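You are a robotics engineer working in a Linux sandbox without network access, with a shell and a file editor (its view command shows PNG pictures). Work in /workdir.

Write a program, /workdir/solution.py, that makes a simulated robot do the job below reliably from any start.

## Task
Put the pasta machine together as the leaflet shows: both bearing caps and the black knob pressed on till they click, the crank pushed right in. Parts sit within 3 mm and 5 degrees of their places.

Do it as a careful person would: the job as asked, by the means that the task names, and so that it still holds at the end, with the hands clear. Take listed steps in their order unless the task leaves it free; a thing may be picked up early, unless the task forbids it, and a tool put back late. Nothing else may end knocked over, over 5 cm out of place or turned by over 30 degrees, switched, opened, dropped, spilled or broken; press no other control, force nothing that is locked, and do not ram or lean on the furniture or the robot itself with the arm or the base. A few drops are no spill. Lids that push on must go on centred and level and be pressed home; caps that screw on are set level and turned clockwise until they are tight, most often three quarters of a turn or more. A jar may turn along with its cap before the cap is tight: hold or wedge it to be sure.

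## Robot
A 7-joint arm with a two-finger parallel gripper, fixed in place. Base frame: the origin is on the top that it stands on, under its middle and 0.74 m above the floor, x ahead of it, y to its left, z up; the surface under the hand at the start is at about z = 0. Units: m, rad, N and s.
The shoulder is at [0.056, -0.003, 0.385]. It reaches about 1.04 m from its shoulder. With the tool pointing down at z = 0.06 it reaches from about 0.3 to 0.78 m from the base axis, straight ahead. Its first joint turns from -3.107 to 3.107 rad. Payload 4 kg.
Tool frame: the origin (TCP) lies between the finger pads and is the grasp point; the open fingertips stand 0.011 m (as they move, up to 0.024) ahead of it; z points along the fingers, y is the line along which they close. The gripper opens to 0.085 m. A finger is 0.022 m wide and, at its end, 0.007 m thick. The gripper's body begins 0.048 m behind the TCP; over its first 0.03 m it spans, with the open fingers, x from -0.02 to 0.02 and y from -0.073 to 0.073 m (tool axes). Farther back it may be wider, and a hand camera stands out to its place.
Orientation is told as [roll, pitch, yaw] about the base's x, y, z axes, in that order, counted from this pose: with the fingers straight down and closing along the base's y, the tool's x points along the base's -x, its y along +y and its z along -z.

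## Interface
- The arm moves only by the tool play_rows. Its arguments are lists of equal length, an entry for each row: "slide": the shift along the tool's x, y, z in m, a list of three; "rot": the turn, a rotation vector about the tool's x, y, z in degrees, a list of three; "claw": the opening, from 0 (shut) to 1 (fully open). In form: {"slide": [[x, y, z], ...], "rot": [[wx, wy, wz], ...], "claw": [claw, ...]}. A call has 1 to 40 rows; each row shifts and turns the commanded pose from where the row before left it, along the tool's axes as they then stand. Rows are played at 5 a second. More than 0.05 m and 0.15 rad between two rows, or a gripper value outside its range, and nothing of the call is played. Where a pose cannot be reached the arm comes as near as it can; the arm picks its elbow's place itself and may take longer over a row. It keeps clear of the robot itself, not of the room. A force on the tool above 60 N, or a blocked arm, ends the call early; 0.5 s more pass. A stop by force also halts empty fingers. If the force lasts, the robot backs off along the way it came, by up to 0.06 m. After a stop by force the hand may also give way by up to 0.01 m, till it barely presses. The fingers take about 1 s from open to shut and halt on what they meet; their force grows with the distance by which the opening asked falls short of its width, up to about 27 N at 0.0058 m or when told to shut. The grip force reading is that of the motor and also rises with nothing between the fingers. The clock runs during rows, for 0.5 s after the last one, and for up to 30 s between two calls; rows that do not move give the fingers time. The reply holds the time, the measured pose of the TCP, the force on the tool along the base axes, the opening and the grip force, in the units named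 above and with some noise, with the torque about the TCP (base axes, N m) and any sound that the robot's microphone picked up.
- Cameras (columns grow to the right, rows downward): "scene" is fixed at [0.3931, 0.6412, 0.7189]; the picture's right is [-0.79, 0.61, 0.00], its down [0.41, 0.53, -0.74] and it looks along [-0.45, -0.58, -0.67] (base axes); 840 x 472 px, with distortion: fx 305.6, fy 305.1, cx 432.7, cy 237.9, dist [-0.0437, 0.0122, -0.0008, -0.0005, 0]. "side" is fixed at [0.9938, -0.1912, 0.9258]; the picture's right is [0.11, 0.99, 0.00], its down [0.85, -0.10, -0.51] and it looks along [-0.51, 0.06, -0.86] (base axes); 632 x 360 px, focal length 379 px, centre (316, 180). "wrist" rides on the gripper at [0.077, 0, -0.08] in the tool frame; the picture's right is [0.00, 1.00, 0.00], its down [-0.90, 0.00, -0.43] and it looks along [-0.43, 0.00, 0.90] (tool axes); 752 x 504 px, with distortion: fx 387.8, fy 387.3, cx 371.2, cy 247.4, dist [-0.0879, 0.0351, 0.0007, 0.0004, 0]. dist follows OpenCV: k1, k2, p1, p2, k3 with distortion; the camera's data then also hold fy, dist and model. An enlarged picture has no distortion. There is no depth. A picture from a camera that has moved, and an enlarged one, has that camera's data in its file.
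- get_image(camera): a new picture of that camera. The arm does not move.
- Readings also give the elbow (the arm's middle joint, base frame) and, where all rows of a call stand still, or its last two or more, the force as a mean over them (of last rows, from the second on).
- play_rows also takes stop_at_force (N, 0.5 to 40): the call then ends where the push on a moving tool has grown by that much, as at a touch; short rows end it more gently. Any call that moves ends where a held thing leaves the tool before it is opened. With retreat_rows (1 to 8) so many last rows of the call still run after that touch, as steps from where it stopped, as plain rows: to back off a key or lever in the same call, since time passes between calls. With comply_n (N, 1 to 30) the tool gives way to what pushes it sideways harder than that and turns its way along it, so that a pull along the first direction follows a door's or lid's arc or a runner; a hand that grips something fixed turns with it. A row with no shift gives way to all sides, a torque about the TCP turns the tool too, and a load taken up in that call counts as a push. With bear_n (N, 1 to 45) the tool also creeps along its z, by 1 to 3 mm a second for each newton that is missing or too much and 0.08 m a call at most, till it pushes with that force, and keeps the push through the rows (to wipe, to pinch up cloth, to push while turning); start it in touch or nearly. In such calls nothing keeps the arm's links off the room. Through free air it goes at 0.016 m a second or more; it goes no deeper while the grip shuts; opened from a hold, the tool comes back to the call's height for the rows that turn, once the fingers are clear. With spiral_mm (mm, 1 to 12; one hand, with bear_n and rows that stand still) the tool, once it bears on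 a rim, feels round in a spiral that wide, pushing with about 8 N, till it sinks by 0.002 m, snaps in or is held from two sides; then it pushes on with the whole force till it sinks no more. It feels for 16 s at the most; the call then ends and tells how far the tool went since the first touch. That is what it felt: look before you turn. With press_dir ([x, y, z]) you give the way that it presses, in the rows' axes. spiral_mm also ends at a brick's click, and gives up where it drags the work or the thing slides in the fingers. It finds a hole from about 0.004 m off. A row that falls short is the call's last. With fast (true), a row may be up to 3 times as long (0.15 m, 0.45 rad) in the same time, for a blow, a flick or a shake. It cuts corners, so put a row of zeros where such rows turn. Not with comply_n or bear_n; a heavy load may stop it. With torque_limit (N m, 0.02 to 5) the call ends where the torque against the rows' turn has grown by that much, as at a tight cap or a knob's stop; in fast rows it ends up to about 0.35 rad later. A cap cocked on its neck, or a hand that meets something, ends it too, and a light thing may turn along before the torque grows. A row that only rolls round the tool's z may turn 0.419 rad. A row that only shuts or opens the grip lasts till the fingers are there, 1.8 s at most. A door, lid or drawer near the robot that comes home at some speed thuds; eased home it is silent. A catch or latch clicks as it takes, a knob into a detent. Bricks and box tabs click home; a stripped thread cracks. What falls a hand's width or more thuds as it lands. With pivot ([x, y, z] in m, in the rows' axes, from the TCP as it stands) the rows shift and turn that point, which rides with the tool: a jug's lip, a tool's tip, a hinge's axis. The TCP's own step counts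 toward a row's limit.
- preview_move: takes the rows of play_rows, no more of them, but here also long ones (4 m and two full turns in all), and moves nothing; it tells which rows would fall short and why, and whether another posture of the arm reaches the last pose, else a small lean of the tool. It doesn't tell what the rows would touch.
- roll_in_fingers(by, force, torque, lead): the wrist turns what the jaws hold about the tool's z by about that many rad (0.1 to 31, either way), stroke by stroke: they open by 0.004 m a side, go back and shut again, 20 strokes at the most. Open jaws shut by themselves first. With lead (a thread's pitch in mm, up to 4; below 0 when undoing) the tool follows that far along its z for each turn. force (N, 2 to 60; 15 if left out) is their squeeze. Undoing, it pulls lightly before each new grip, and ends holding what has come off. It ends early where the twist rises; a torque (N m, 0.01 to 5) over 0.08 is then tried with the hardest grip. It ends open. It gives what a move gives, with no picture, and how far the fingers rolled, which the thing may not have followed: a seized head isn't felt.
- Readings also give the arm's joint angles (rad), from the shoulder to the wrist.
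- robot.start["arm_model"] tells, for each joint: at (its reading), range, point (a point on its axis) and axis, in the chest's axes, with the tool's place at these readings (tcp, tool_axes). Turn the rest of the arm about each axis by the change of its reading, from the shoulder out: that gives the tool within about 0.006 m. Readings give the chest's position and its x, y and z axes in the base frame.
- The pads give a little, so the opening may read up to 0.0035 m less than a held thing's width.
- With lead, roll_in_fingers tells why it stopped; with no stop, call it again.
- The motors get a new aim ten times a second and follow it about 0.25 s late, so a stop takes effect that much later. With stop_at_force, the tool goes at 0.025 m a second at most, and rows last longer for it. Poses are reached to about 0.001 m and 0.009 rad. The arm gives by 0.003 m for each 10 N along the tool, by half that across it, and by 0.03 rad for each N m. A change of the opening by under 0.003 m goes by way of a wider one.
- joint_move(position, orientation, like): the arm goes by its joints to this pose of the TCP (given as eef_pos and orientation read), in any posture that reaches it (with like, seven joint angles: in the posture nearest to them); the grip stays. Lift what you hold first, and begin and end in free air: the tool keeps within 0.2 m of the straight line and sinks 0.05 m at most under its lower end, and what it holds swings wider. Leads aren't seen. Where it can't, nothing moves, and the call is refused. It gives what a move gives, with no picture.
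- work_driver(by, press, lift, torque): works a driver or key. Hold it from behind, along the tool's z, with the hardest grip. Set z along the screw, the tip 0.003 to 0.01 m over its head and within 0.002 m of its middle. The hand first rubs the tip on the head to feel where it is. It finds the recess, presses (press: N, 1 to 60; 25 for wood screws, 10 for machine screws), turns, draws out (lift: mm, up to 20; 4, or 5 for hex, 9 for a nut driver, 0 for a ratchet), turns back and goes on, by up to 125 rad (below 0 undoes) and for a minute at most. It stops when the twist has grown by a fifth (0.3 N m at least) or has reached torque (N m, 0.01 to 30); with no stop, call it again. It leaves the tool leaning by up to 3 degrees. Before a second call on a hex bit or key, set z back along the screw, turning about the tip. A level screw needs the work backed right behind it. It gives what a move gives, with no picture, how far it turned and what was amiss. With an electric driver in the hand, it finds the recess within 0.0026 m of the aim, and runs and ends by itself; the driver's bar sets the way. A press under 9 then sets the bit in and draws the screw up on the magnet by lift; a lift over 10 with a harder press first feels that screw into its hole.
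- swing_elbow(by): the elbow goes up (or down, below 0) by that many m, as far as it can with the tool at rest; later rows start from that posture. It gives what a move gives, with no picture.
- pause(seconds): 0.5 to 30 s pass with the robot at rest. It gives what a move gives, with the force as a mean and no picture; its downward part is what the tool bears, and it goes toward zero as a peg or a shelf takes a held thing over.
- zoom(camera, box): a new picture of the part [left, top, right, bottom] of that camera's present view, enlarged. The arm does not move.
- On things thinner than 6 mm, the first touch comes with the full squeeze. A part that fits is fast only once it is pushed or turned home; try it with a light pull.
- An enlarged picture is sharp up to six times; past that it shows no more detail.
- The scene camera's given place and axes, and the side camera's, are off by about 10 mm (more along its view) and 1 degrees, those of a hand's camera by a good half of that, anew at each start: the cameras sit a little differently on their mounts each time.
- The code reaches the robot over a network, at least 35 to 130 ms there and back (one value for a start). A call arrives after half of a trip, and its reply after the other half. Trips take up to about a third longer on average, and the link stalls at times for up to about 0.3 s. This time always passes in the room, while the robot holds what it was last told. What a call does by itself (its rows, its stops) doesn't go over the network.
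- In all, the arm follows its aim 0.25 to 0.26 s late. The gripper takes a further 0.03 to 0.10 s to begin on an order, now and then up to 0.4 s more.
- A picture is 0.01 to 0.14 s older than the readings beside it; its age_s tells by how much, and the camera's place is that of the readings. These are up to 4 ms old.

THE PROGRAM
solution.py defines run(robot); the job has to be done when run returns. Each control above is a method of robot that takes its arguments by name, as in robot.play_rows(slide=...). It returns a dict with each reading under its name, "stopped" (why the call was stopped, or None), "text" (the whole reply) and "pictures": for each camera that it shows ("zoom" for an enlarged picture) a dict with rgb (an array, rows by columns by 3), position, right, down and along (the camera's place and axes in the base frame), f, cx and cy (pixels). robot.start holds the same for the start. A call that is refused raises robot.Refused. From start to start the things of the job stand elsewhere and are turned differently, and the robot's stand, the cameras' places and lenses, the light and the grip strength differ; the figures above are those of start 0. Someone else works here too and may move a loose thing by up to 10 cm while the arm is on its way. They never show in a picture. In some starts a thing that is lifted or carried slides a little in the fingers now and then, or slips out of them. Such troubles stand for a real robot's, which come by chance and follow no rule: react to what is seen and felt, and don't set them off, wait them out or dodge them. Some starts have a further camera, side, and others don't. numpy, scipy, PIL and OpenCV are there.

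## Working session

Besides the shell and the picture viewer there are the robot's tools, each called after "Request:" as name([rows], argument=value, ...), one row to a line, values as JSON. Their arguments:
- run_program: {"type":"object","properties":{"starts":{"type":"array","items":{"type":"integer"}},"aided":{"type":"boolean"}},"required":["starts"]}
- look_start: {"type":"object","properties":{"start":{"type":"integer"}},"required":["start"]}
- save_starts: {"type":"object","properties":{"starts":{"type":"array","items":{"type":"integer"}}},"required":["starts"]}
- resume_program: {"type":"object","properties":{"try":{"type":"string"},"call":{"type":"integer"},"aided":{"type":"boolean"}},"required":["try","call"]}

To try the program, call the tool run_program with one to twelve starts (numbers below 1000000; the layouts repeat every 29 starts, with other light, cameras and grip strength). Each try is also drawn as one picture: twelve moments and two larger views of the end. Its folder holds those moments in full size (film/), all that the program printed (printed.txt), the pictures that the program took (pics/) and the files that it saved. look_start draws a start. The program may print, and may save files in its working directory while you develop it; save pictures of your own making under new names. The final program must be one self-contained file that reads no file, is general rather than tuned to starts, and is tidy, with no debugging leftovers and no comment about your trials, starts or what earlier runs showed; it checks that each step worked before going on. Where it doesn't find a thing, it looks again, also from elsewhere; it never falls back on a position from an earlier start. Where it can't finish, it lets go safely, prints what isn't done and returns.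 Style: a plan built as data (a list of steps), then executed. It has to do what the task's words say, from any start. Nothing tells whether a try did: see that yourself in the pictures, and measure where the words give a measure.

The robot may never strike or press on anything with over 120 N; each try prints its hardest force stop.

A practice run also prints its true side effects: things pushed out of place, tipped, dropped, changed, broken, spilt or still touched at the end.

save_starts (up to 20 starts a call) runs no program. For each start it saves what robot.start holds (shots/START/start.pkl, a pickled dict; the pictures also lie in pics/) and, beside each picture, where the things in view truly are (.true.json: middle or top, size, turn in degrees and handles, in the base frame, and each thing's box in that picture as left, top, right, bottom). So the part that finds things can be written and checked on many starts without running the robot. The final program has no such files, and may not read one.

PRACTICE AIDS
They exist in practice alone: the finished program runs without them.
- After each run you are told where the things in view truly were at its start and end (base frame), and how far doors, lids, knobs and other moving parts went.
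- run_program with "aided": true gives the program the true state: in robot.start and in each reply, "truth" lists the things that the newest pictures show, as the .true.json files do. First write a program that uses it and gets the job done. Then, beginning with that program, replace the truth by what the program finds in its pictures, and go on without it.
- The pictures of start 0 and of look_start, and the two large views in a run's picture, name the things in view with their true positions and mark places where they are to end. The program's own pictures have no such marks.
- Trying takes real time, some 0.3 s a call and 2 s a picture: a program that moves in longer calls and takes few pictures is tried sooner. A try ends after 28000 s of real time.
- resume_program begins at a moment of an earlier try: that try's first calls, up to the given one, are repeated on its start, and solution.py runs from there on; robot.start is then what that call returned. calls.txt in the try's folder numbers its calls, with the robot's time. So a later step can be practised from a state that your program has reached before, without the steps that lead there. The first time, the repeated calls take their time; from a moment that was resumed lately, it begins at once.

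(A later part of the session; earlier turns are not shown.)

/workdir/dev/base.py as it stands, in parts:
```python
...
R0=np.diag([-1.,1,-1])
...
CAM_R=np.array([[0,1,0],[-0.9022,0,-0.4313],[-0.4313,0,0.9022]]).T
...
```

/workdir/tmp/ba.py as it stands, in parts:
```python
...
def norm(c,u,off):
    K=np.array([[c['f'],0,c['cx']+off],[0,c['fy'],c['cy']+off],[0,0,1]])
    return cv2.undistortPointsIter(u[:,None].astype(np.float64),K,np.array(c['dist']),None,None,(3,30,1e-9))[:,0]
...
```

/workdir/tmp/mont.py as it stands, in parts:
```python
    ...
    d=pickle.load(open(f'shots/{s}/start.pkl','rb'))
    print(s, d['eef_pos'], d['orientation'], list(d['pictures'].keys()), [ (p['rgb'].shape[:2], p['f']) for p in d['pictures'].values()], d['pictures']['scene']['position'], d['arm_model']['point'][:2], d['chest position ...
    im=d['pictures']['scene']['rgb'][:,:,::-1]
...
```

```bash
cd /workdir; cat > dev/geo.py <<'E'
import numpy as np, cv2
from scipy.spatial import ConvexHull
from scipy.spatial.transform import Rotation as Rot

def box(x0,x1,y0,y1,z0,z1,r=0.0):
    c=np.array([[x,y,z] for x in (x0,x1) for y in (y0,y1) for z in (z0,z1)],float)
    if not r: return c
    s=np.sign(c-c.mean(0))
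    fan=np.array([[i,j,k] for i in range(5) for j in range(5) for k in range(5) if i+j+k==4],float)
    fan/=np.linalg.norm(fan,axis=1)[:,None]
    return (c[:,None]+r*s[:,None]*(fan-1)).reshape(-1,3)
def ring(axis,a,b,at,r,n=24):
    t=np.arange(n)*2*np.pi/n
    return np.insert(np.c_[a+r*np.cos(t),b+r*np.sin(t)],axis,at,axis=1)
def rod(axis,a,b,*profile,n=24):
    return np.vstack([ring(axis,a,b,at,r,n) for at,r in profile])

class Model:
    def __init__(s,solids,marks=()):
        V=[];E=[];P1=[];P2=[];sharp=[];own=[];planes=[];n=0
        for k,pts in enumerate(solids):
            pts=pts*1e-3; h=ConvexHull(pts); eq=h.equations
            planes.append(eq[np.unique(eq.round(5),axis=0,return_index=True)[1]])
            for f in range(len(eq)):
                for j,g in enumerate(h.neighbors[f]):
                    c=eq[f,:3]@eq[g,:3]
                    if g>f and c<0.9999:
                        E.append(np.delete(h.simplices[f],j)+n);P1.append(eq[f]);P2.append(eq[g]);sharp.append(c<0.8);own.append(k)
            V.append(pts); n+=len(pts)
        for pts,normal in marks:
            pts=pts*1e-3; eq=np.r_[normal,-pts[0]@normal]
            for i in range(len(pts)):
                E.append([n+i,n+(i+1)%len(pts)]);P1.append(eq);P2.append(eq);sharp.append(True);own.append(-1)
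            V.append(pts); n+=len(pts)
        s.V=np.vstack(V);s.E=np.array(E);s.P1=np.array(P1);s.P2=np.array(P2);s.sharp=np.array(sharp);s.own=np.array(own);s.planes=planes
    def hidden(s,eye,X,own=None,gap=4e-4):
        d=X-eye; end=1-gap/np.linalg.norm(d,axis=1); out=np.zeros(len(X),bool)
        for k,P in enumerate(s.planes):
            a=P[:,:3]@eye+P[:,3]+1e-5; b=d@P[:,:3].T
            with np.errstate(divide='ignore',invalid='ignore'): t=-a/b
            t0=np.where(b<0,t,0).max(1); t1=np.where(b>=0,t,np.inf).min(1)
            hit=t0<np.minimum(t1,end)
            out|=hit if own is None else hit&(own!=k)
        return out
    def samples(s,eye,step):
        f1=s.P1@np.r_[eye,1]>0; f2=s.P2@np.r_[eye,1]>0
        e=np.flatnonzero((f1^f2)|(f1&f2&s.sharp))
        ln=np.linalg.norm(s.V[s.E[e,0]]-s.V[s.E[e,1]],axis=1)
        cum=np.cumsum(ln); at=np.arange(step/2,cum[-1],step); i=np.searchsorted(cum,at)
        t=1-(cum[i]-at)/ln[i]; e=e[i]
        X=s.V[s.E[e,0]]*(1-t[:,None])+s.V[s.E[e,1]]*t[:,None]
        ok=~s.hidden(eye,X,s.own[e])
        return e[ok],t[ok],(f1^f2)[e][ok]
def verts(solids,marks=()): return np.vstack(list(solids)+[m[0] for m in marks])*1e-3
def orth(M):
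    U,_,W=np.linalg.svd(M); return U@W
class Cam:
    def __init__(s,c,he=np.zeros(6),off=-0.5):
        s.R0=orth(np.array([c['right'],c['down'],c['along']]).T); s.o0=np.array(c['position'])
        s.o=s.o0+s.R0@he[:3]; s.R=s.R0@Rot.from_rotvec(he[3:]).as_matrix()
        s.f=np.array([c['f'],c.get('fy',c['f'])]); s.c=np.array([c['cx'],c['cy']])+off; s.dist=c.get('dist'); s.rgb=c['rgb']
        s.img=cv2.GaussianBlur(np.sqrt(c['rgb'].astype(np.float32)*255),(0,0),0.8)
    def pix(s,q):
        n=q[:,:2]/np.maximum(q[:,2:],1e-3)
        if s.dist is not None:
            k1,k2,p1,p2,k3=s.dist; x,y=n.T; r=np.minimum(x*x+y*y,2.5); g=1+r*(k1+r*(k2+r*k3))
            n=np.c_[x*g+2*p1*x*y+p2*(r+2*x*x),y*g+p1*(r+2*y*y)+2*p2*x*y]
        return n*s.f+s.c
    def project(s,X): return s.pix((X-s.o)@s.R)
def seek(cam,u,n,reach,prior=None):
    "offset of the edge along n"
    s=np.arange(-reach-1,reach+1.01,0.5); t=np.c_[-n[:,1],n[:,0]]
    prof=0
    for a in (-2,-1,0,1,2):
        g=(u+a*t)[:,None]+s[None,:,None]*n[:,None]
        prof=prof+cv2.remap(cam.img,g[...,0].astype(np.float32),g[...,1].astype(np.float32),cv2.INTER_LINEAR,borderMode=cv2.BORDER_REPLICATE)/5
    g=np.linalg.norm(prof[:,2:]-prof[:,:-2],axis=2); s=s[1:-1]
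    peak=(g[:,1:-1]>=g[:,:-2])&(g[:,1:-1]>g[:,2:])
    sc=np.where(peak,g[:,1:-1],0)*np.exp(-0.5*(s[1:-1]/(prior or reach*0.6))**2)
    j=sc.argmax(1)+1; i=np.arange(len(u)); a,b,c=g[i,j-1],g[i,j],g[i,j+1]
    off=s[j]+0.25*(a-c)/np.minimum(a-2*b+c,-1e-6)
    return np.where(sc.max(1)>0,off,0),np.where(sc.max(1)>0,b,0)
E
cat > dev/shapes.py <<'E'
from geo import *
X,Y,Z=0,1,2
def frame(p):
    g=type('P',(),p); S=[];M=[]
    S.append(box(-g.px,g.px,g.py0,g.py1,g.z0,g.pz,g.pr))
    for s in (-1,1):
        S.append(box(s*g.xi,s*g.xo,-g.yo,g.yo,g.pz,g.zf))
        for a,b in ((-g.yo,-g.s1),(-g.s0,g.s0),(g.s1,g.yo)):
            S.append(box(s*g.xi,s*g.xo,a,b,g.zf,g.zt))
        S.append(box(s*g.bi,s*g.bo,-g.by,g.by,g.pz-2,g.bz,g.br))
        S.append(box(s*g.ai,s*g.ao,g.ay,-g.yo,g.az0,g.az1))
        S.append(rod(Z,s*g.nx,g.ny,(g.az1,g.nr),(g.nz-g.nc,g.nr),(g.nz,g.nr-g.nd)))
        S.append(box(-g.rx,g.rx,s*g.r0,s*g.r1,g.pz-1,g.rz,g.rr))
    S.append(box(g.kx,-g.bo+2,-g.ky,g.ky,g.kz0,g.kz1,g.kr))
    S.append(rod(Z,g.sx,g.sy,(g.kz1,g.sr),(g.sz-g.sc,g.sr),(g.sz,g.sr-g.sd)))
    S.append(rod(X,g.cy,g.cz,(g.bo,g.cr),(g.cx-g.cc,g.cr),(g.cx,g.cr-g.cc)))
    M.append((ring(X,g.cy,g.cz,g.cx,g.hr),[1,0,0]))
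    M.append((np.array([[-g.lx,g.l0,g.lz],[g.lx,g.l0,g.lz],[g.lx,g.l1,g.lz],[-g.lx,g.l1,g.lz]]),[0,0,1]))
    return S,M
FRAME=dict(px=104,py0=-100,py1=60,z0=0,pz=8,pr=1.5,xi=77,xo=92,yo=35.6,zf=66,s0=8.2,s1=18.9,zt=114,bi=92.5,bo=100,by=37,bz=115,br=2.5,
  ai=80,ao=99,ay=-84,az0=54,az1=64,nx=89,ny=-72,nr=4,nz=82,nc=2,nd=1.5,rx=60,r0=29.5,r1=33.5,rz=12,rr=1,kx=-142,ky=21,kz0=52,kz1=94,kr=3,
  sx=-125.5,sy=0,sr=4,sz=104,sc=2,sd=1.5,cy=-13.5,cz=95,cr=13,cx=126,cc=1,hr=5,lx=45,l0=-92,l1=-78,lz=8.2)
E
cat > dev/fitshape.py <<'E'
import sys,pickle; sys.path.insert(0,'/workdir/dev')
from shapes import *
np.set_printoptions(precision=4,suppress=True,linewidth=200)
L5=pickle.load(open('/workdir/runs/005_start0/log.pkl','rb')); L6=pickle.load(open('/workdir/runs/006_start0/log.pkl','rb'))
he=pickle.load(open('/workdir/tmp/he0.pkl','rb'))
FM=np.zeros((504,752),np.uint8); cv2.fillPoly(FM,[np.array([[0,420],[130,380],[195,318],[245,318],[245,504],[0,504]]),np.array([[752,420],[620,380],[540,318],[488,318],[488,504],[752,504]])],1)
def groups(L,key):
    G=[]
    for i,(tag,k,pose,c) in enumerate(L):
        if k=='full': G.append([tag,pose,c,[]])
        else: G[-1][3].append((i,c))
    return [g for g in G if key in g[0]]
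def fit(shape,p,G,T,fixed=(),reaches=(3,2,1.5,1,1,0.7,0.7,0.5,0.5),step=0.0015,sig=(0.0007,0.002),he=he,freez=False):
    "reach in mm. T: object pose (R,t); every view has its own small correction"
    names=[k for k in p if k not in fixed]; p=dict(p); p0=dict(p)
    cams=[[Cam(c,he) for i,c in g[3]] for g in G]; full=[Cam(g[2],he) for g in G]
    R,t=T; D=[(np.eye(3),np.zeros(3)) for g in G]; n=len(names); N=n+6+6*len(G)
    for it,reach in enumerate(reaches):
        S,M=shape(p); m=Model(S,M); V=m.V
        dV=np.array([(verts(*shape({**p,k:p[k]+1e-3}))-V)/1e-6 for k in names]).reshape(n,len(V),3)
        H=np.zeros((N,N)); b=np.zeros(N); allr=[]
        for gi,cs in enumerate(cams):
            Rg,tg=R@D[gi][0],t+R@D[gi][1]
            eye=(cs[0].o-tg)@Rg; e,tt,sil=m.samples(eye,step); a_,b_=m.E[e].T
            Xl=V[a_]*(1-tt[:,None])+V[b_]*tt[:,None]; dirs=V[b_]-V[a_]; dirs/=np.linalg.norm(dirs,axis=1)[:,None]
            Xw=Xl@Rg.T+tg; uf=full[gi].project(Xw).astype(int).clip(0,[751,503]); free=FM[uf[:,1],uf[:,0]]==0
            for c in cs:
                u=c.project(Xw); h,w=c.rgb.shape[:2]
                ok=free&(u>8).all(1)&(u[:,0]<w-8)&(u[:,1]<h-8)
                if ok.sum()<5: continue
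                J=np.stack([(c.project(Xw[ok]+1e-5*Rg[:,k])-u[ok])/1e-5 for k in range(3)],2)
                tg2=np.einsum('nij,nj->ni',J,dirs[ok]); nr=np.c_[-tg2[:,1],tg2[:,0]]; nr/=np.linalg.norm(nr,axis=1)[:,None]+1e-9
                scale=c.f[0]/np.linalg.norm(eye)/1000
                off,g=seek(c,u[ok],nr,max(1.5,round(reach*scale*2)/2))
                Jn=np.einsum('ni,nij->nj',nr,J)/scale/1000; r=off/scale/1000
                wt=np.minimum(g/8,1)**2/(1+(r/(reach*0.0003))**2)/0.0004**2*min(1,scale/4)
                dX=dV[:,a_[ok]]*(1-tt[ok,None])+dV[:,b_[ok]]*tt[ok,None]
                A6=np.c_[Jn,np.cross(Xl[ok],Jn)]
                A=np.c_[np.einsum('knj,nj->nk',dX,Jn),A6,A6]; ix=np.r_[:n+6,n+6+6*gi:n+12+6*gi]
                H[np.ix_(ix,ix)]+=A.T@(A*wt[:,None]); b[ix]+=A.T@(wt*r); allr.append(r[g>8])
        for gi in range(len(G)):
            # prior on the camera's own error: shift and turn about the camera
            eye=(cams[gi][0].o-t)@R; K=np.eye(6); K[:3,3:]=-np.array([[0,-eye[2],eye[1]],[eye[2],0,-eye[0]],[-eye[1],eye[0],0]])
            W=K.T@np.diag([1/sig[0]**2]*3+[1/sig[1]**2]*3)@K*20; ix=np.r_[n+6+6*gi:n+12+6*gi]
            H[np.ix_(ix,ix)]+=W; b[ix]-=W@np.r_[D[gi][1],Rot.from_matrix(D[gi][0]).as_rotvec()]
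        for i,k in enumerate(names):
            w=1/0.0005**2*(30 if it<2 else 1); H[i,i]+=w; b[i]-=w*(p[k]-p0[k])*1e-3
        for k in range(6): H[n+k,n+k]+=1e2
        if freez: H[n+3,n+3]+=1e12;H[n+4,n+4]+=1e12
        x=np.linalg.solve(H,b)
        for i,k in enumerate(names): p[k]+=x[i]*1e3
        t=t+R@x[n:n+3]; R=R@Rot.from_rotvec(x[n+3:n+6]).as_matrix()
        D=[(D[i][0]@Rot.from_rotvec(x[n+9+6*i:n+12+6*i]).as_matrix(),D[i][1]+x[n+6+6*i:n+9+6*i]) for i in range(len(G))]
    print('median mm',np.median(np.abs(np.concatenate(allr)))*1e3,'pose',t,Rot.from_matrix(R).as_euler('xyz',degrees=True))
    print(', '.join(f'{k}={v:.1f}' for k,v in p.items()))
    return p,[(R@d[0],t+R@d[1]) for d in D],cams,(R,t)
def overlay(shape,p,poses,cams,picks,name='/workdir/tmp/a.png'):
    m=Model(*shape(p)); ims=[]
    for gi,ci in picks:
        c=cams[gi][ci]; R,t=poses[gi]; eye=(c.o-t)@R; e,tt,sil=m.samples(eye,0.0012)
        Xl=m.V[m.E[e,0]]*(1-tt[:,None])+m.V[m.E[e,1]]*tt[:,None]; u=c.project(Xl@R.T+t)
        im=(255*(c.rgb[:503,:,::-1]/255.)**0.65).astype(np.uint8).copy()
        for q in u:
            if np.abs(q).max()<2000: cv2.circle(im,tuple((q*16).astype(int)),12,(0,255,0),-1,cv2.LINE_AA,4)
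        ims.append(im)
    while len(ims)%2: ims.append(ims[0]*0)
    cv2.imwrite(name,np.vstack([np.hstack(ims[i:i+2]) for i in range(0,len(ims),2)]))
def Rz(a): return Rot.from_euler('z',a,degrees=True).as_matrix()
if __name__=='__main__':
    G=groups(L5,'frame'); R=Rz(135); t=np.array([0.455,-0.172,0])+R@[0.008,0.019,0]
    p,poses,cams,T=fit(frame,FRAME,G,(R,t),fixed=('z0',),step=0.002)
    pickle.dump((p,poses,T),open('/workdir/tmp/frame_fit.pkl','wb'))
    overlay(frame,p,poses,cams,[(5,1),(13,2),(11,1),(11,2),(8,1),(16,2)])
E
time python3 dev/fitshape.py
```

```text
median mm 0.18225931190401073 pose [ 0.4358 -0.18    0.0009] [  0.0485   0.0485 135.0584]
px=104.8, py0=-99.6, py1=59.6, z0=0.0, pz=8.7, pr=2.5, xi=76.2, xo=92.0, yo=35.8, zf=64.5, s0=8.1, s1=18.9, zt=113.1, bi=91.8, bo=101.0, by=37.8, bz=113.3, br=3.2, ai=79.4, ao=98.7, ay=-83.9, az0=51.5, az1=63.4, nx=89.0, ny=-72.0, nr=4.0, nz=81.4, nc=2.1, nd=1.1, rx=59.9, r0=29.4, r1=33.1, rz=10.6, rr=1.1, kx=-142.4, ky=21.6, kz0=48.9, kz1=93.1, kr=3.3, sx=-125.0, sy=0.0, sr=4.0, sz=105.0, sc=1.7, sd=0.9, cy=-13.5, cz=93.6, cr=13.0, cx=125.0, cc=0.8, hr=5.3, lx=45.0, l0=-93.0, l1=-77.2, lz=8.5
real	0m10.882s
user	0m17.195s
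sys	0m2.777s
```

View /workdir/tmp/a.png

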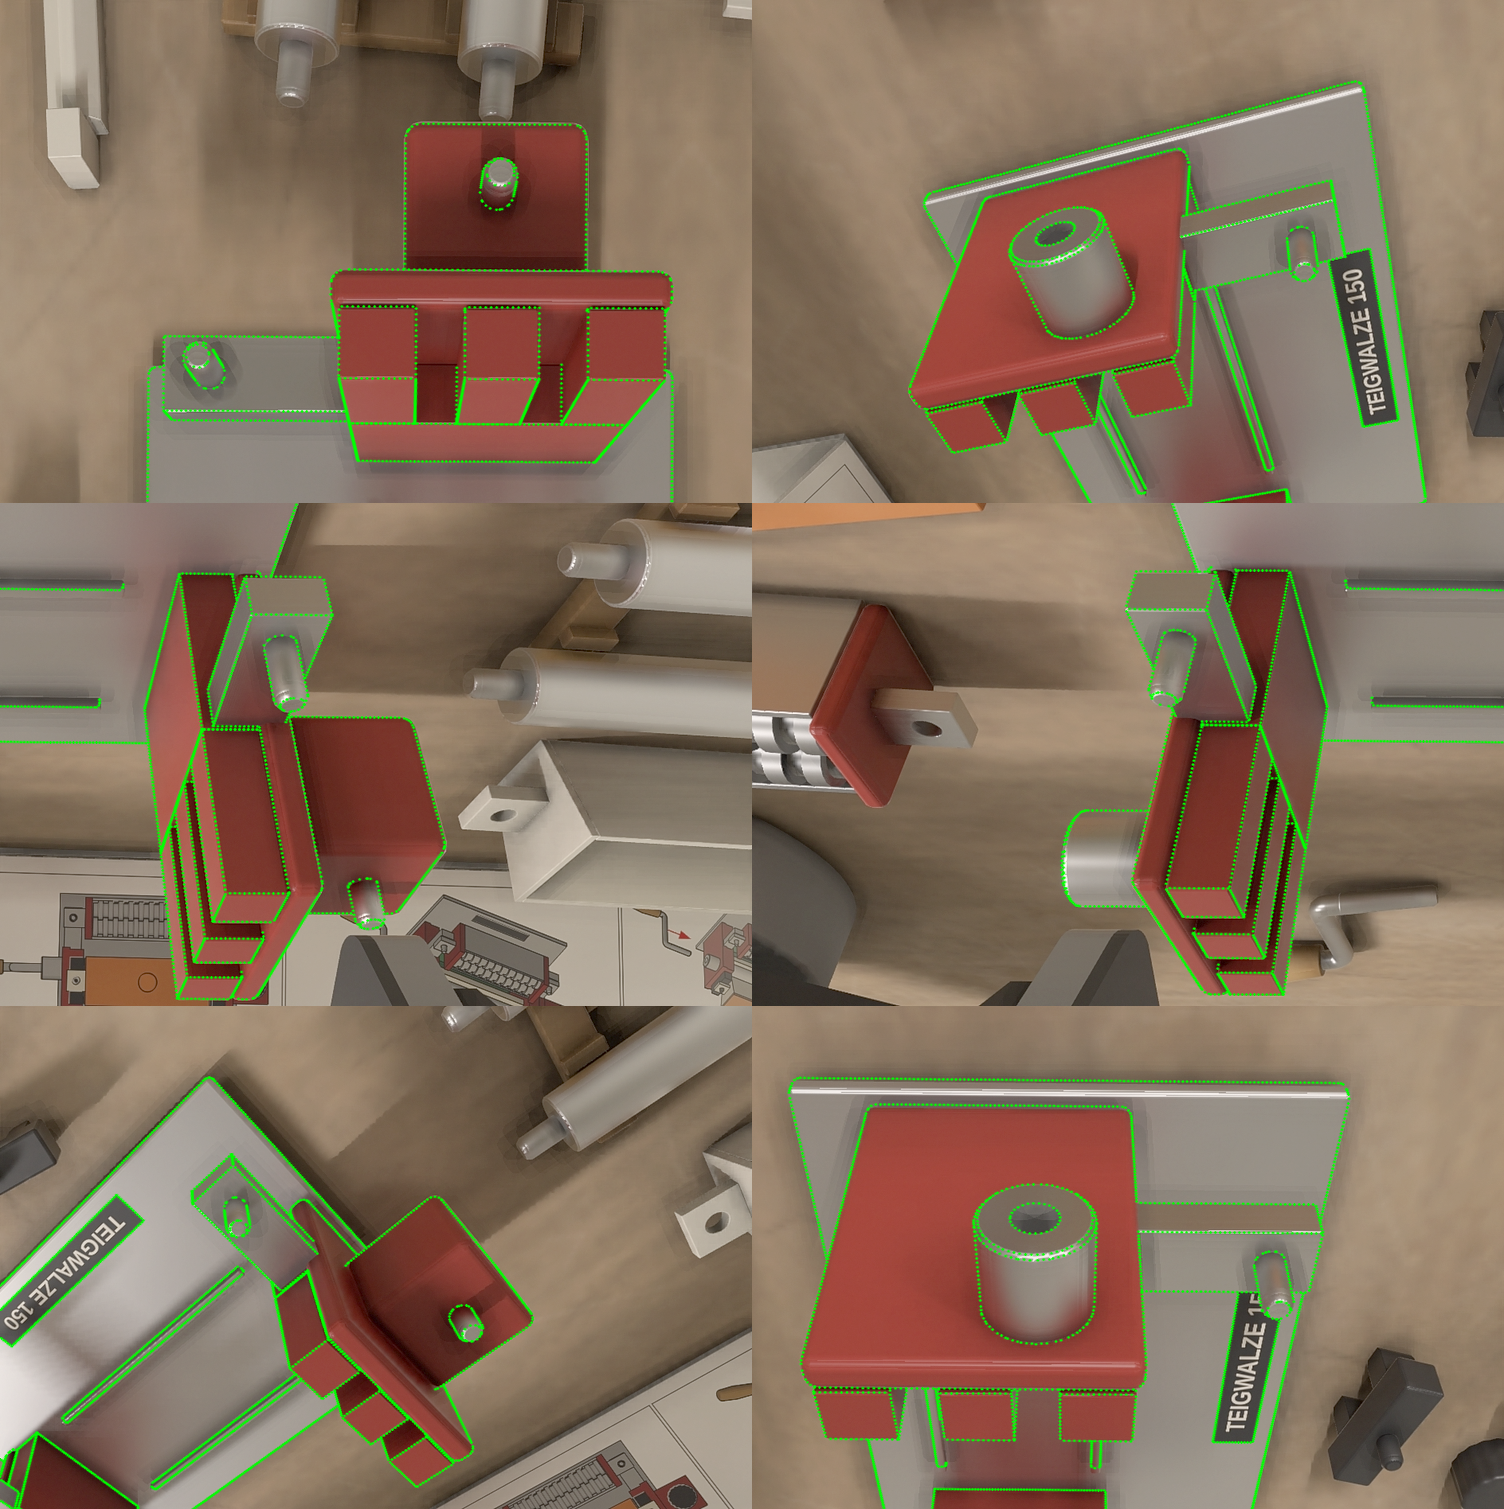

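```bash
cd /workdir; cat > tmp/err.py <<'E'
import sys,pickle,re; sys.path.insert(0,'/workdir/dev')
from fitshape import *
from scipy.optimize import least_squares
p,poses,T=pickle.load(open('tmp/frame_fit.pkl','rb'))
G=groups(L5,'frame')[:-1]
p,poses,cams,T=fit(frame,p,G,T,fixed=('z0','nx'),step=0.002,sig=(0.01,0.03),reaches=(2,1.5,1,1,0.7,0.7,0.5,0.5,0.4,0.4))
pickle.dump((p,poses,T),open('/workdir/tmp/frame_fit2.pkl','wb'))
Q=[eval(l[l.rindex('['):]) for l in open('runs/005_start0/printed.txt') if re.match(r'\d+ \d+ ',l)]
st=pickle.load(open('shots/0/start.pkl','rb')); am=st['arm_model']
def fk(q):
    R=np.array(am['tool_axes']).T; t=np.array(am['tcp'])
    for i in range(6,-1,-1):
        a=np.array(am['axis'][i]); a=a/np.linalg.norm(a); r=Rot.from_rotvec(a*(q[i]-am['at'][i])).as_matrix(); c=np.array(am['point'][i]); R=r@R; t=c+r@(t-c)
    return t+[0,0,0.3848],orth(R)
inF=[((c[0].o-t)@R, R.T@c[0].R) for c,(R,t) in zip(cams,poses)]
CAM_P=np.array([0.077,0,-0.08]); CAM_R=orth(np.array([[0,1,0],[-0.9026,0,-0.4305],[-0.4305,0,0.9026]]).T)
src={'given':[(c[0].o0,c[0].R0) for c in cams],'eef':[(g[1][0]+g[1][1]@CAM_P,g[1][1]@CAM_R) for g in G],'fk':[(fk(q)[0]+fk(q)[1]@CAM_P,fk(q)[1]@CAM_R) for q in Q[:len(G)]]}
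for g,q in zip(G,Q): print('fk-eef',(fk(q)[0]-g[1][0])*1e3,Rot.from_matrix(fk(q)[1]@g[1][1].T).as_rotvec()*1e3)
for name,B in src.items():
    def f(x):
        dR=Rot.from_rotvec(x[3:6]).as_matrix(); RF=T[0]@Rot.from_rotvec(x[9:12]).as_matrix(); tF=T[1]+x[6:9]; out=[]
        for (o,R),(o1,R1) in zip(B,inF):
            o=o+R@x[:3]; R=R@dR; Rw=R@R1.T; tw=o-Rw@o1*(1+x[12])   # frame pose seen from this view
            out.append(np.r_[tw+Rw@[0,0,0.08]-tF-RF@[0,0,0.08],Rot.from_matrix(Rw@RF.T).as_rotvec()*0.2]*1e3)
        return np.concatenate(out)
    s=least_squares(f,np.zeros(13),x_scale=0.01); print(name,s.x,s.fun.std()); print(s.fun.reshape(-1,6).round(2))
E
python3 tmp/err.py
```

```text
median mm 0.17792768043435536 pose [ 0.4357 -0.1801  0.0013] [  0.0552   0.0176 135.0959]
px=104.9, py0=-99.7, py1=59.7, z0=0.0, pz=8.1, pr=2.7, xi=76.2, xo=92.1, yo=35.8, zf=64.1, s0=8.1, s1=18.9, zt=112.7, bi=91.8, bo=101.0, by=37.9, bz=112.9, br=3.2, ai=79.4, ao=98.8, ay=-83.9, az0=50.9, az1=62.9, nx=89.0, ny=-72.0, nr=4.0, nz=80.8, nc=1.9, nd=1.1, rx=60.1, r0=29.4, r1=33.0, rz=10.0, rr=1.2, kx=-142.5, ky=21.6, kz0=48.0, kz1=92.6, kr=3.5, sx=-125.0, sy=0.1, sr=4.0, sz=104.6, sc=1.6, sd=1.0, cy=-13.5, cz=93.2, cr=12.9, cx=124.9, cc=0.7, hr=5.3, lx=45.0, l0=-93.1, l1=-77.2, lz=8.0
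fk-eef [ 0.1436  0.5153 -0.0162] [1.5271 0.2372 0.6637]
fk-eef [ 0.324  -0.2619  0.6114] [ 0.1678 -0.8909 -2.5085]
fk-eef [ 0.7111  0.3893 -0.1713] [ 0.2664 -1.7831  0.0125]
fk-eef [-0.1651  0.0807  0.2012] [0.8976 0.5697 0.2176]
fk-eef [-0.2354 -0.5574  0.1737] [-0.4796 -1.2499 -1.5409]
fk-eef [ 0.0085 -0.1945  0.0474] [-0.1529  0.0216  1.5212]
fk-eef [-0.1139 -0.0233  0.346 ] [-0.557  -1.1143 -0.169 ]
fk-eef [-0.0074 -0.0029  0.1377] [-1.3655  1.0768  1.1618]
fk-eef [-0.3236 -0.1009 -0.3093] [ 0.1286 -0.1334  0.4579]
fk-eef [ 0.2245 -0.0282  0.0025] [-0.5989 -0.9145 -0.1014]
fk-eef [-0.2357 -1.1505 -0.0524] [-0.1686 -0.1428 -1.8246]
fk-eef [ 0.4288 -0.5003  0.0441] [-0.881  -1.2     0.1054]
fk-eef [ 0.0638 -0.2944 -0.1095] [-0.7059 -1.0678 -0.5277]
fk-eef [-0.0598 -0.4883  0.017 ] [-0.2426  0.8829 -1.6521]
fk-eef [ 0.3721 -0.0314  0.4547] [-1.1641 -0.6058 -0.5935]
fk-eef [ 0.256  -0.2556  0.5067] [ 0.1327 -1.1969  0.6646]
given [ 0.0012 -0.0022 -0.0025  0.0051  0.0055 -0.0089  0.0006  0.0002  0.002  -0.0002  0.0002  0.0018 -0.0248] 0.2148592568969649
[[ 0.18 -0.09  0.38 -0.17 -0.09  0.08]
 [ 0.33 -0.14  0.2   0.04  0.21  0.01]
 [-0.05  0.04  0.14 -0.05  0.21  0.07]
 [-0.23 -0.09  0.2   0.12  0.17  0.27]
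 [-0.14  0.19 -0.31  0.06  0.04  0.01]
 [ 0.24  0.23  0.24  0.08 -0.19 -0.17]
 [ 0.17 -0.23 -0.25 -0.03 -0.06 -0.  ]
 [-0.44  0.24 -0.74  0.01 -0.12  0.02]
 [-0.22  0.02 -0.54  0.3  -0.01  0.25]
 [ 0.02 -0.05  0.26 -0.29  0.36 -0.14]
 [ 0.1  -0.06 -0.06  0.29  0.11 -0.33]
 [ 0.05 -0.19 -0.3   0.11 -0.21  0.15]
 [ 0.03  0.12  0.23 -0.54 -0.14  0.01]
 [ 0.01 -0.    0.4  -0.09 -0.31 -0.1 ]
 [ 0.12 -0.21 -0.31  0.1   0.08  0.  ]
 [-0.16  0.24  0.45  0.06 -0.06 -0.13]]
eef [ 0.0015 -0.002  -0.006   0.0053  0.0047 -0.0077 -0.0004 -0.0001  0.0025  0.0001 -0.0015 -0.0007 -0.016 ] 0.30216638148039815
[[-0.18 -0.05 -0.22 -0.19  0.06  0.06]
 [ 0.38 -0.41 -0.02 -0.26  0.01  0.12]
 [ 0.04  0.26  0.02  0.14  0.3   0.06]
 [ 0.14 -0.4   0.08 -0.03  0.09  0.46]
 [-0.05  0.14 -0.08 -0.02  0.16  0.  ]
 [-0.34  0.06 -0.41  0.11 -0.15 -0.39]
 [-0.26 -0.69  0.51 -0.54  0.05 -0.17]
 [ 0.3   0.55  0.28  0.3  -0.39 -0.16]
 [-0.06 -0.02  0.24  0.5   0.27 -0.54]
 [ 0.04  0.4   0.34 -0.09  0.09  0.35]
 [ 0.1  -0.34  0.26  0.25  0.25 -0.46]
 [ 0.02 -0.29  0.08 -0.   -0.18 -0.26]
 [-0.21  0.17  0.12 -0.58 -0.13  0.51]
 [-0.28  0.51 -0.5   0.03 -0.5   0.25]
 [ 0.07  0.44 -0.38  0.9   0.1   0.29]
 [ 0.3  -0.34 -0.29 -0.52 -0.03 -0.13]]
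fk [ 0.0013 -0.0023 -0.0193  0.0054  0.0047 -0.0085 -0.001  -0.0007  0.0007 -0.0001 -0.001  -0.0002  0.0226] 0.3779709170377936
[[-0.38  0.73 -0.35  0.09  0.2   0.25]
 [ 0.64 -0.49  0.51 -0.2  -0.05 -0.31]
 [ 0.93  0.62 -0.2   0.18  0.01  0.12]
 [-0.36 -0.19  0.13  0.09  0.24  0.53]
 [ 0.16 -0.42 -0.06 -0.1  -0.07 -0.25]
 [-0.22  0.01 -0.36  0.1  -0.06 -0.01]
 [-0.1  -0.69  0.62 -0.59 -0.13 -0.14]
 [ 0.04  0.41  0.28  0.12 -0.18  0.1 ]
 [-0.24  0.27 -0.31  0.65  0.32 -0.4 ]
 [ 0.2   0.72  0.32 -0.16 -0.02  0.4 ]
 [-0.28 -0.92  0.1   0.31  0.33 -0.77]
 [ 0.46 -0.54 -0.05 -0.04 -0.26 -0.22]
 [-0.42  0.12 -0.06 -0.67 -0.15  0.45]
 [-1.    0.24 -0.71 -0.01 -0.13 -0.05]
 [ 0.17  0.4  -0.03  0.73  0.08  0.24]
 [ 0.4  -0.27  0.19 -0.48 -0.12  0.06]]
```

```bash
cd /workdir; cat >> dev/shapes.py <<'E'
def G_(p): return type('P',(),p)
def tray(p):
    g=G_(p); S=[box(-g.x+1,g.x-1,-g.y+1,g.y-1,0,g.f)]
    for s in (-1,1):
        S.append(box(-g.x+g.c,g.x-g.c,s*(g.y-g.w),s*g.y,g.z0,g.z,g.r)); S.append(box(s*(g.x-g.w),s*g.x,-g.y+g.c,g.y-g.c,g.z0,g.z,g.r))
    S[0]=box(-g.x+g.w,g.x-g.w,-g.y+g.w,g.y-g.w,0,g.f)
    return S,[]
TRAY=dict(x=74,y=28,z=20,w=2.5,c=3,r=1,f=2.5,z0=0.5)
def lid(p):
    g=G_(p)
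    return [box(-g.x,g.x,-g.y,g.y,g.z0,g.z1),box(-g.ux,g.ux,-g.uy,g.uy,0,g.z0),rod(Z,0,0,(g.z1,g.nr),(g.nz,g.nr)),rod(Z,0,0,(g.nz,g.nr),(g.hz,g.hr),(g.tz-g.tc,g.hr),(g.tz,g.hr-g.tc))],[]
LID=dict(x=73,y=28,z0=6,z1=9,ux=68,uy=24,nr=7,nz=17,hz=20,hr=10,tz=33,tc=2)
def cap(p):
    g=G_(p); S=[box(-g.x,g.x,-g.y,g.y,g.z0,g.z1,g.r),rod(Z,0,0,(g.z1,g.pr),(g.pz-g.pc,g.pr),(g.pz,g.pr-g.pd))]
    for s in (-1,1): S.append(np.vstack([box(-g.lx,g.lx,s*g.l0,s*g.l1,g.lc,g.z0),box(-g.lx+g.le,g.lx-g.le,s*(g.l0+g.ld),s*(g.l1-g.ld),0,g.lc)]))
    return S,[]
CAP=dict(x=8,y=27,z0=13,z1=28,r=1,pr=4,pz=42,pc=2.5,pd=1.5,lx=7,l0=8.5,l1=18.5,lc=2,ld=1.5,le=0.3)
def knob(p):
    g=G_(p); return [rod(Z,0,0,(0,g.r),(g.z-g.c,g.r),(g.z,g.r-g.c))],[]
KNOB=dict(r=15.6,z=20,c=1)
def scraper(p):
    g=G_(p); S=[np.vstack([box(-g.x,g.x,-g.y,g.y,0,g.z0),box(-g.x,g.x,-g.ty,g.ty,0,g.z1)]),box(-g.bi,g.bi,-g.ny,g.ny,g.nz0,g.nz)]
    for s in (-1,1): S.append(np.vstack([box(s*g.bi,s*g.bo,-g.by,g.by,g.c,g.bz),box(s*g.bi,s*(g.bo-g.e),-g.by+g.d,g.by-g.d,0,g.c)]))
    return S,[]
SCRAPER=dict(x=74,y=8,z0=10,z1=15,ty=2,bi=77.5,bo=91,by=5,bz=24,c=2,d=1.5,e=0.2,ny=4.5,nz=10,nz0=1)
def roller(p):
    g=G_(p); return [rod(X,0,0,(-g.x,g.r-g.c),(-g.x+g.c,g.r),(g.x-g.c,g.r),(g.x,g.r-g.c))]+[rod(X,0,0,(s*g.x,g.j),(s*(g.e-g.d),g.j),(s*g.e,g.j-g.f)) for s in (-1,1)],[]
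ROLLER=dict(x=75,r=12.5,c=0.5,j=5,e=91,d=2,f=1.3)
def hopper(p):
    g=G_(p); S=[];M=[]
    for s in (-1,1):
        S.append(np.array([[x,s*(y-w),z] for x in (-g.x+g.w,g.x-g.w) for y,z in ((g.y0,0),(g.y1,g.z)) for w in (0,g.w)]))
        S.append(np.array([[s*(g.x-w),k*y,z] for k in (-1,1) for y,z in ((g.y0,0),(g.y1,g.z)) for w in (0,g.w)]))
        S.append(box(s*g.x,s*g.ex,-g.ey,g.ey,g.e0,g.e1)); M.append((ring(Z,s*g.hx,0,g.e1,g.hr),[0,0,1]))
    return S,M
HOPPER=dict(x=72.5,y0=18,y1=27,z=46,w=2.6,ex=95,ey=12,e0=14,e1=20,hx=84.5,hr=4.6)
def noodle(p):
    g=G_(p); S=[box(-g.x0,g.x0,-g.y+g.w,g.y-g.w,0,g.cz)];M=[]
    for s in (-1,1):
        S.append(box(s*g.x0,s*g.x1,-g.ry,g.ry,0,g.rz,g.rr)); S.append(box(-g.x0-1,g.x0+1,s*(g.y-g.w),s*g.y,g.z0,g.z))
        S.append(box(s*g.x1,s*g.ex,-g.ey,g.ey,g.e0,g.e1)); M.append((ring(Z,s*g.hx,0,g.e1,g.hr),[0,0,1]))
    return S,M
NOODLE=dict(x0=70,x1=78,ry=24,rz=51,rr=2.5,y=24,w=2.5,z=46,z0=1,cz=35,ex=100,ey=11,e0=20,e1=28,hx=89,hr=4.6)
def crank(p):
    "tip at the origin, shaft along +x, arm along +y"
    g=G_(p)
    def elbow(cx,cy,a0,a1):
        return np.vstack([(ring(Y,g.b,0,0,g.r,16)@Rot.from_euler('z',a,degrees=True).as_matrix().T)+[cx,cy,0] for a in (a0,a1)])
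    S=[rod(X,0,0,(0,g.r-g.d),(g.c,g.r),(g.ax-g.b,g.r)),rod(Y,g.ax,0,(g.b,g.r),(g.ay-g.b,g.r)),rod(X,g.ay,0,(g.ax+g.b,g.r),(g.h0+1,g.r))]
    S+=[elbow(g.ax-g.b,g.b,a,a+30) for a in (-90,-60,-30)]+[elbow(g.ax+g.b,g.ay-g.b,a,a+30) for a in (90,120,150)]
    S.append(rod(X,g.ay,0,(g.h0,g.r0),(g.h1,g.r1),(g.h2-g.hc,g.r2),(g.h2,g.r2-g.hc)))
    return S,[]
CRANK=dict(r=5,d=1.2,c=2,ax=56,ay=69,b=6,h0=67,r0=8,h1=100,r1=11,h2=126,r2=9.5,hc=2.5)
E
cat > tmp/fitparts.py <<'E'
import sys,pickle; sys.path.insert(0,'/workdir/dev')
from fitshape import *
import fitshape
out={}
def go(name,shape,p,key,c,yaw,picks,R=None,off=(0,0,0),fixed=(),**kw):
    G=groups(L6,key); R=Rz(yaw) if R is None else R; print(name)
    p,poses,cams,T=fit(shape,p,G,(R,np.array(c)+R@off+[0.0015,0.0005,0.001]),fixed=fixed,step=0.001,**kw)
    overlay(shape,p,poses,cams,picks,f'/workdir/tmp/o_{name}.png'); out[name]=p
go('tray',tray,TRAY,'tray',[0.391,0.101,0],142,[(0,0),(2,0)],freez=True)
go('lid',lid,LID,'lid',[0.325,0.04,0],143,[(1,0),(4,0)],freez=True)
go('cap',cap,CAP,'cap',[0.571,-0.031,0],-151,[(2,0),(5,0)],freez=True)
go('knob',knob,KNOB,'knob',[0.623,-0.089,0],0,[(0,0),(2,0)],freez=True)
go('scraper',scraper,SCRAPER,'scraper',[0.745,-0.231,0],124,[(4,2),(6,2)],freez=True)
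go('roller',roller,ROLLER,'roller',[0.66,-0.338,0.0205],130,[(0,2),(2,0)],freez=True)
go('hopper',hopper,HOPPER,'hopper',[0.582,-0.459,0],129,[(2,2),(4,2)],freez=True)
go('noodle',noodle,NOODLE,'noodle',[0.223,0.017,0],130,[(0,2),(4,0)],freez=True)
go('crank',crank,CRANK,'crank',[0.187,-0.269,0.009],138,[(0,0),(5,0)],R=Rz(138)@Rot.from_euler('x',3,degrees=True).as_matrix(),off=(-0.063,-0.0375,0),reaches=(5,4,3,2,2,1.5,1,1,0.7,0.7))
pickle.dump(out,open('tmp/parts_fit.pkl','wb'))
for k,names in enumerate((('tray','lid','cap'),('scraper','roller','hopper'),('noodle','crank','knob'))):
    cv2.imwrite(f'tmp/p{k}.png',np.vstack([cv2.imread(f'tmp/o_{n}.png') for n in names]))
E
time python3 tmp/fitparts.py
```

```text
tray
median mm 0.1540845598465022 pose [0.3921 0.1012 0.0001] [ -0.       0.     141.6872]
x=73.4, y=27.8, z=20.3, w=2.2, c=2.5, r=1.6, f=2.9, z0=-0.2
lid
median mm 0.09290523591796963 pose [0.3258 0.0406 0.0004] [  0.       0.     142.7157]
x=72.8, y=27.7, z0=6.0, z1=9.4, ux=67.5, uy=22.3, nr=7.6, nz=17.0, hz=18.8, hr=10.9, tz=31.5, tc=1.4
cap
median mm 0.05313226230954623 pose [ 0.5716 -0.0309 -0.0003] [   0.       -0.     -150.5858]
x=7.7, y=26.9, z0=13.6, z1=29.5, r=1.4, pr=4.0, pz=41.7, pc=2.2, pd=1.5, lx=7.1, l0=8.7, l1=18.2, lc=2.4, ld=1.1, le=-0.0
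knob
median mm 0.13832225475812243 pose [ 0.624  -0.0892 -0.0005] [-0.     -0.     -0.8729]
r=15.9, z=19.4, c=0.3
scraper
median mm 0.06835056378715859 pose [ 0.7461 -0.2307  0.0002] [  0.       0.     124.3822]
x=74.2, y=8.0, z0=9.5, z1=15.0, ty=2.3, bi=76.7, bo=90.7, by=4.9, bz=23.4, c=1.4, d=1.5, e=-0.2, ny=4.7, nz=12.6, nz0=1.4
roller
median mm 0.07061182816538432 pose [ 0.6614 -0.3374  0.0193] [  0.     0.   130.18]
x=74.8, r=12.6, c=0.1, j=5.0, e=91.1, d=1.9, f=1.2
hopper
median mm 0.10337399146453806 pose [ 0.5827 -0.4585 -0.0007] [  0.      -0.     129.0965]
x=72.1, y0=18.0, y1=26.9, z=45.6, w=2.9, ex=95.0, ey=11.9, e0=13.8, e1=23.5, hx=84.3, hr=4.6
noodle
median mm 0.11371748198700635 pose [0.2241 0.0178 0.0001] [ -0.      0.    129.897]
x0=69.8, x1=77.4, ry=23.1, rz=52.1, rr=2.6, y=23.8, w=2.7, z=44.3, z0=-0.3, cz=35.5, ex=100.8, ey=11.1, e0=20.2, e1=29.8, hx=89.5, hr=3.7
crank
median mm 0.13979329016575745 pose [ 0.2592 -0.2836  0.0042] [ -2.1802  -4.6308 137.969 ]
r=5.0, d=1.2, c=0.2, ax=55.7, ay=68.2, b=5.2, h0=68.3, r0=8.0, h1=101.2, r1=10.9, h2=125.3, r2=9.1, hc=1.1
real	0m7.386s
user	0m9.600s
sys	0m0.500s
```

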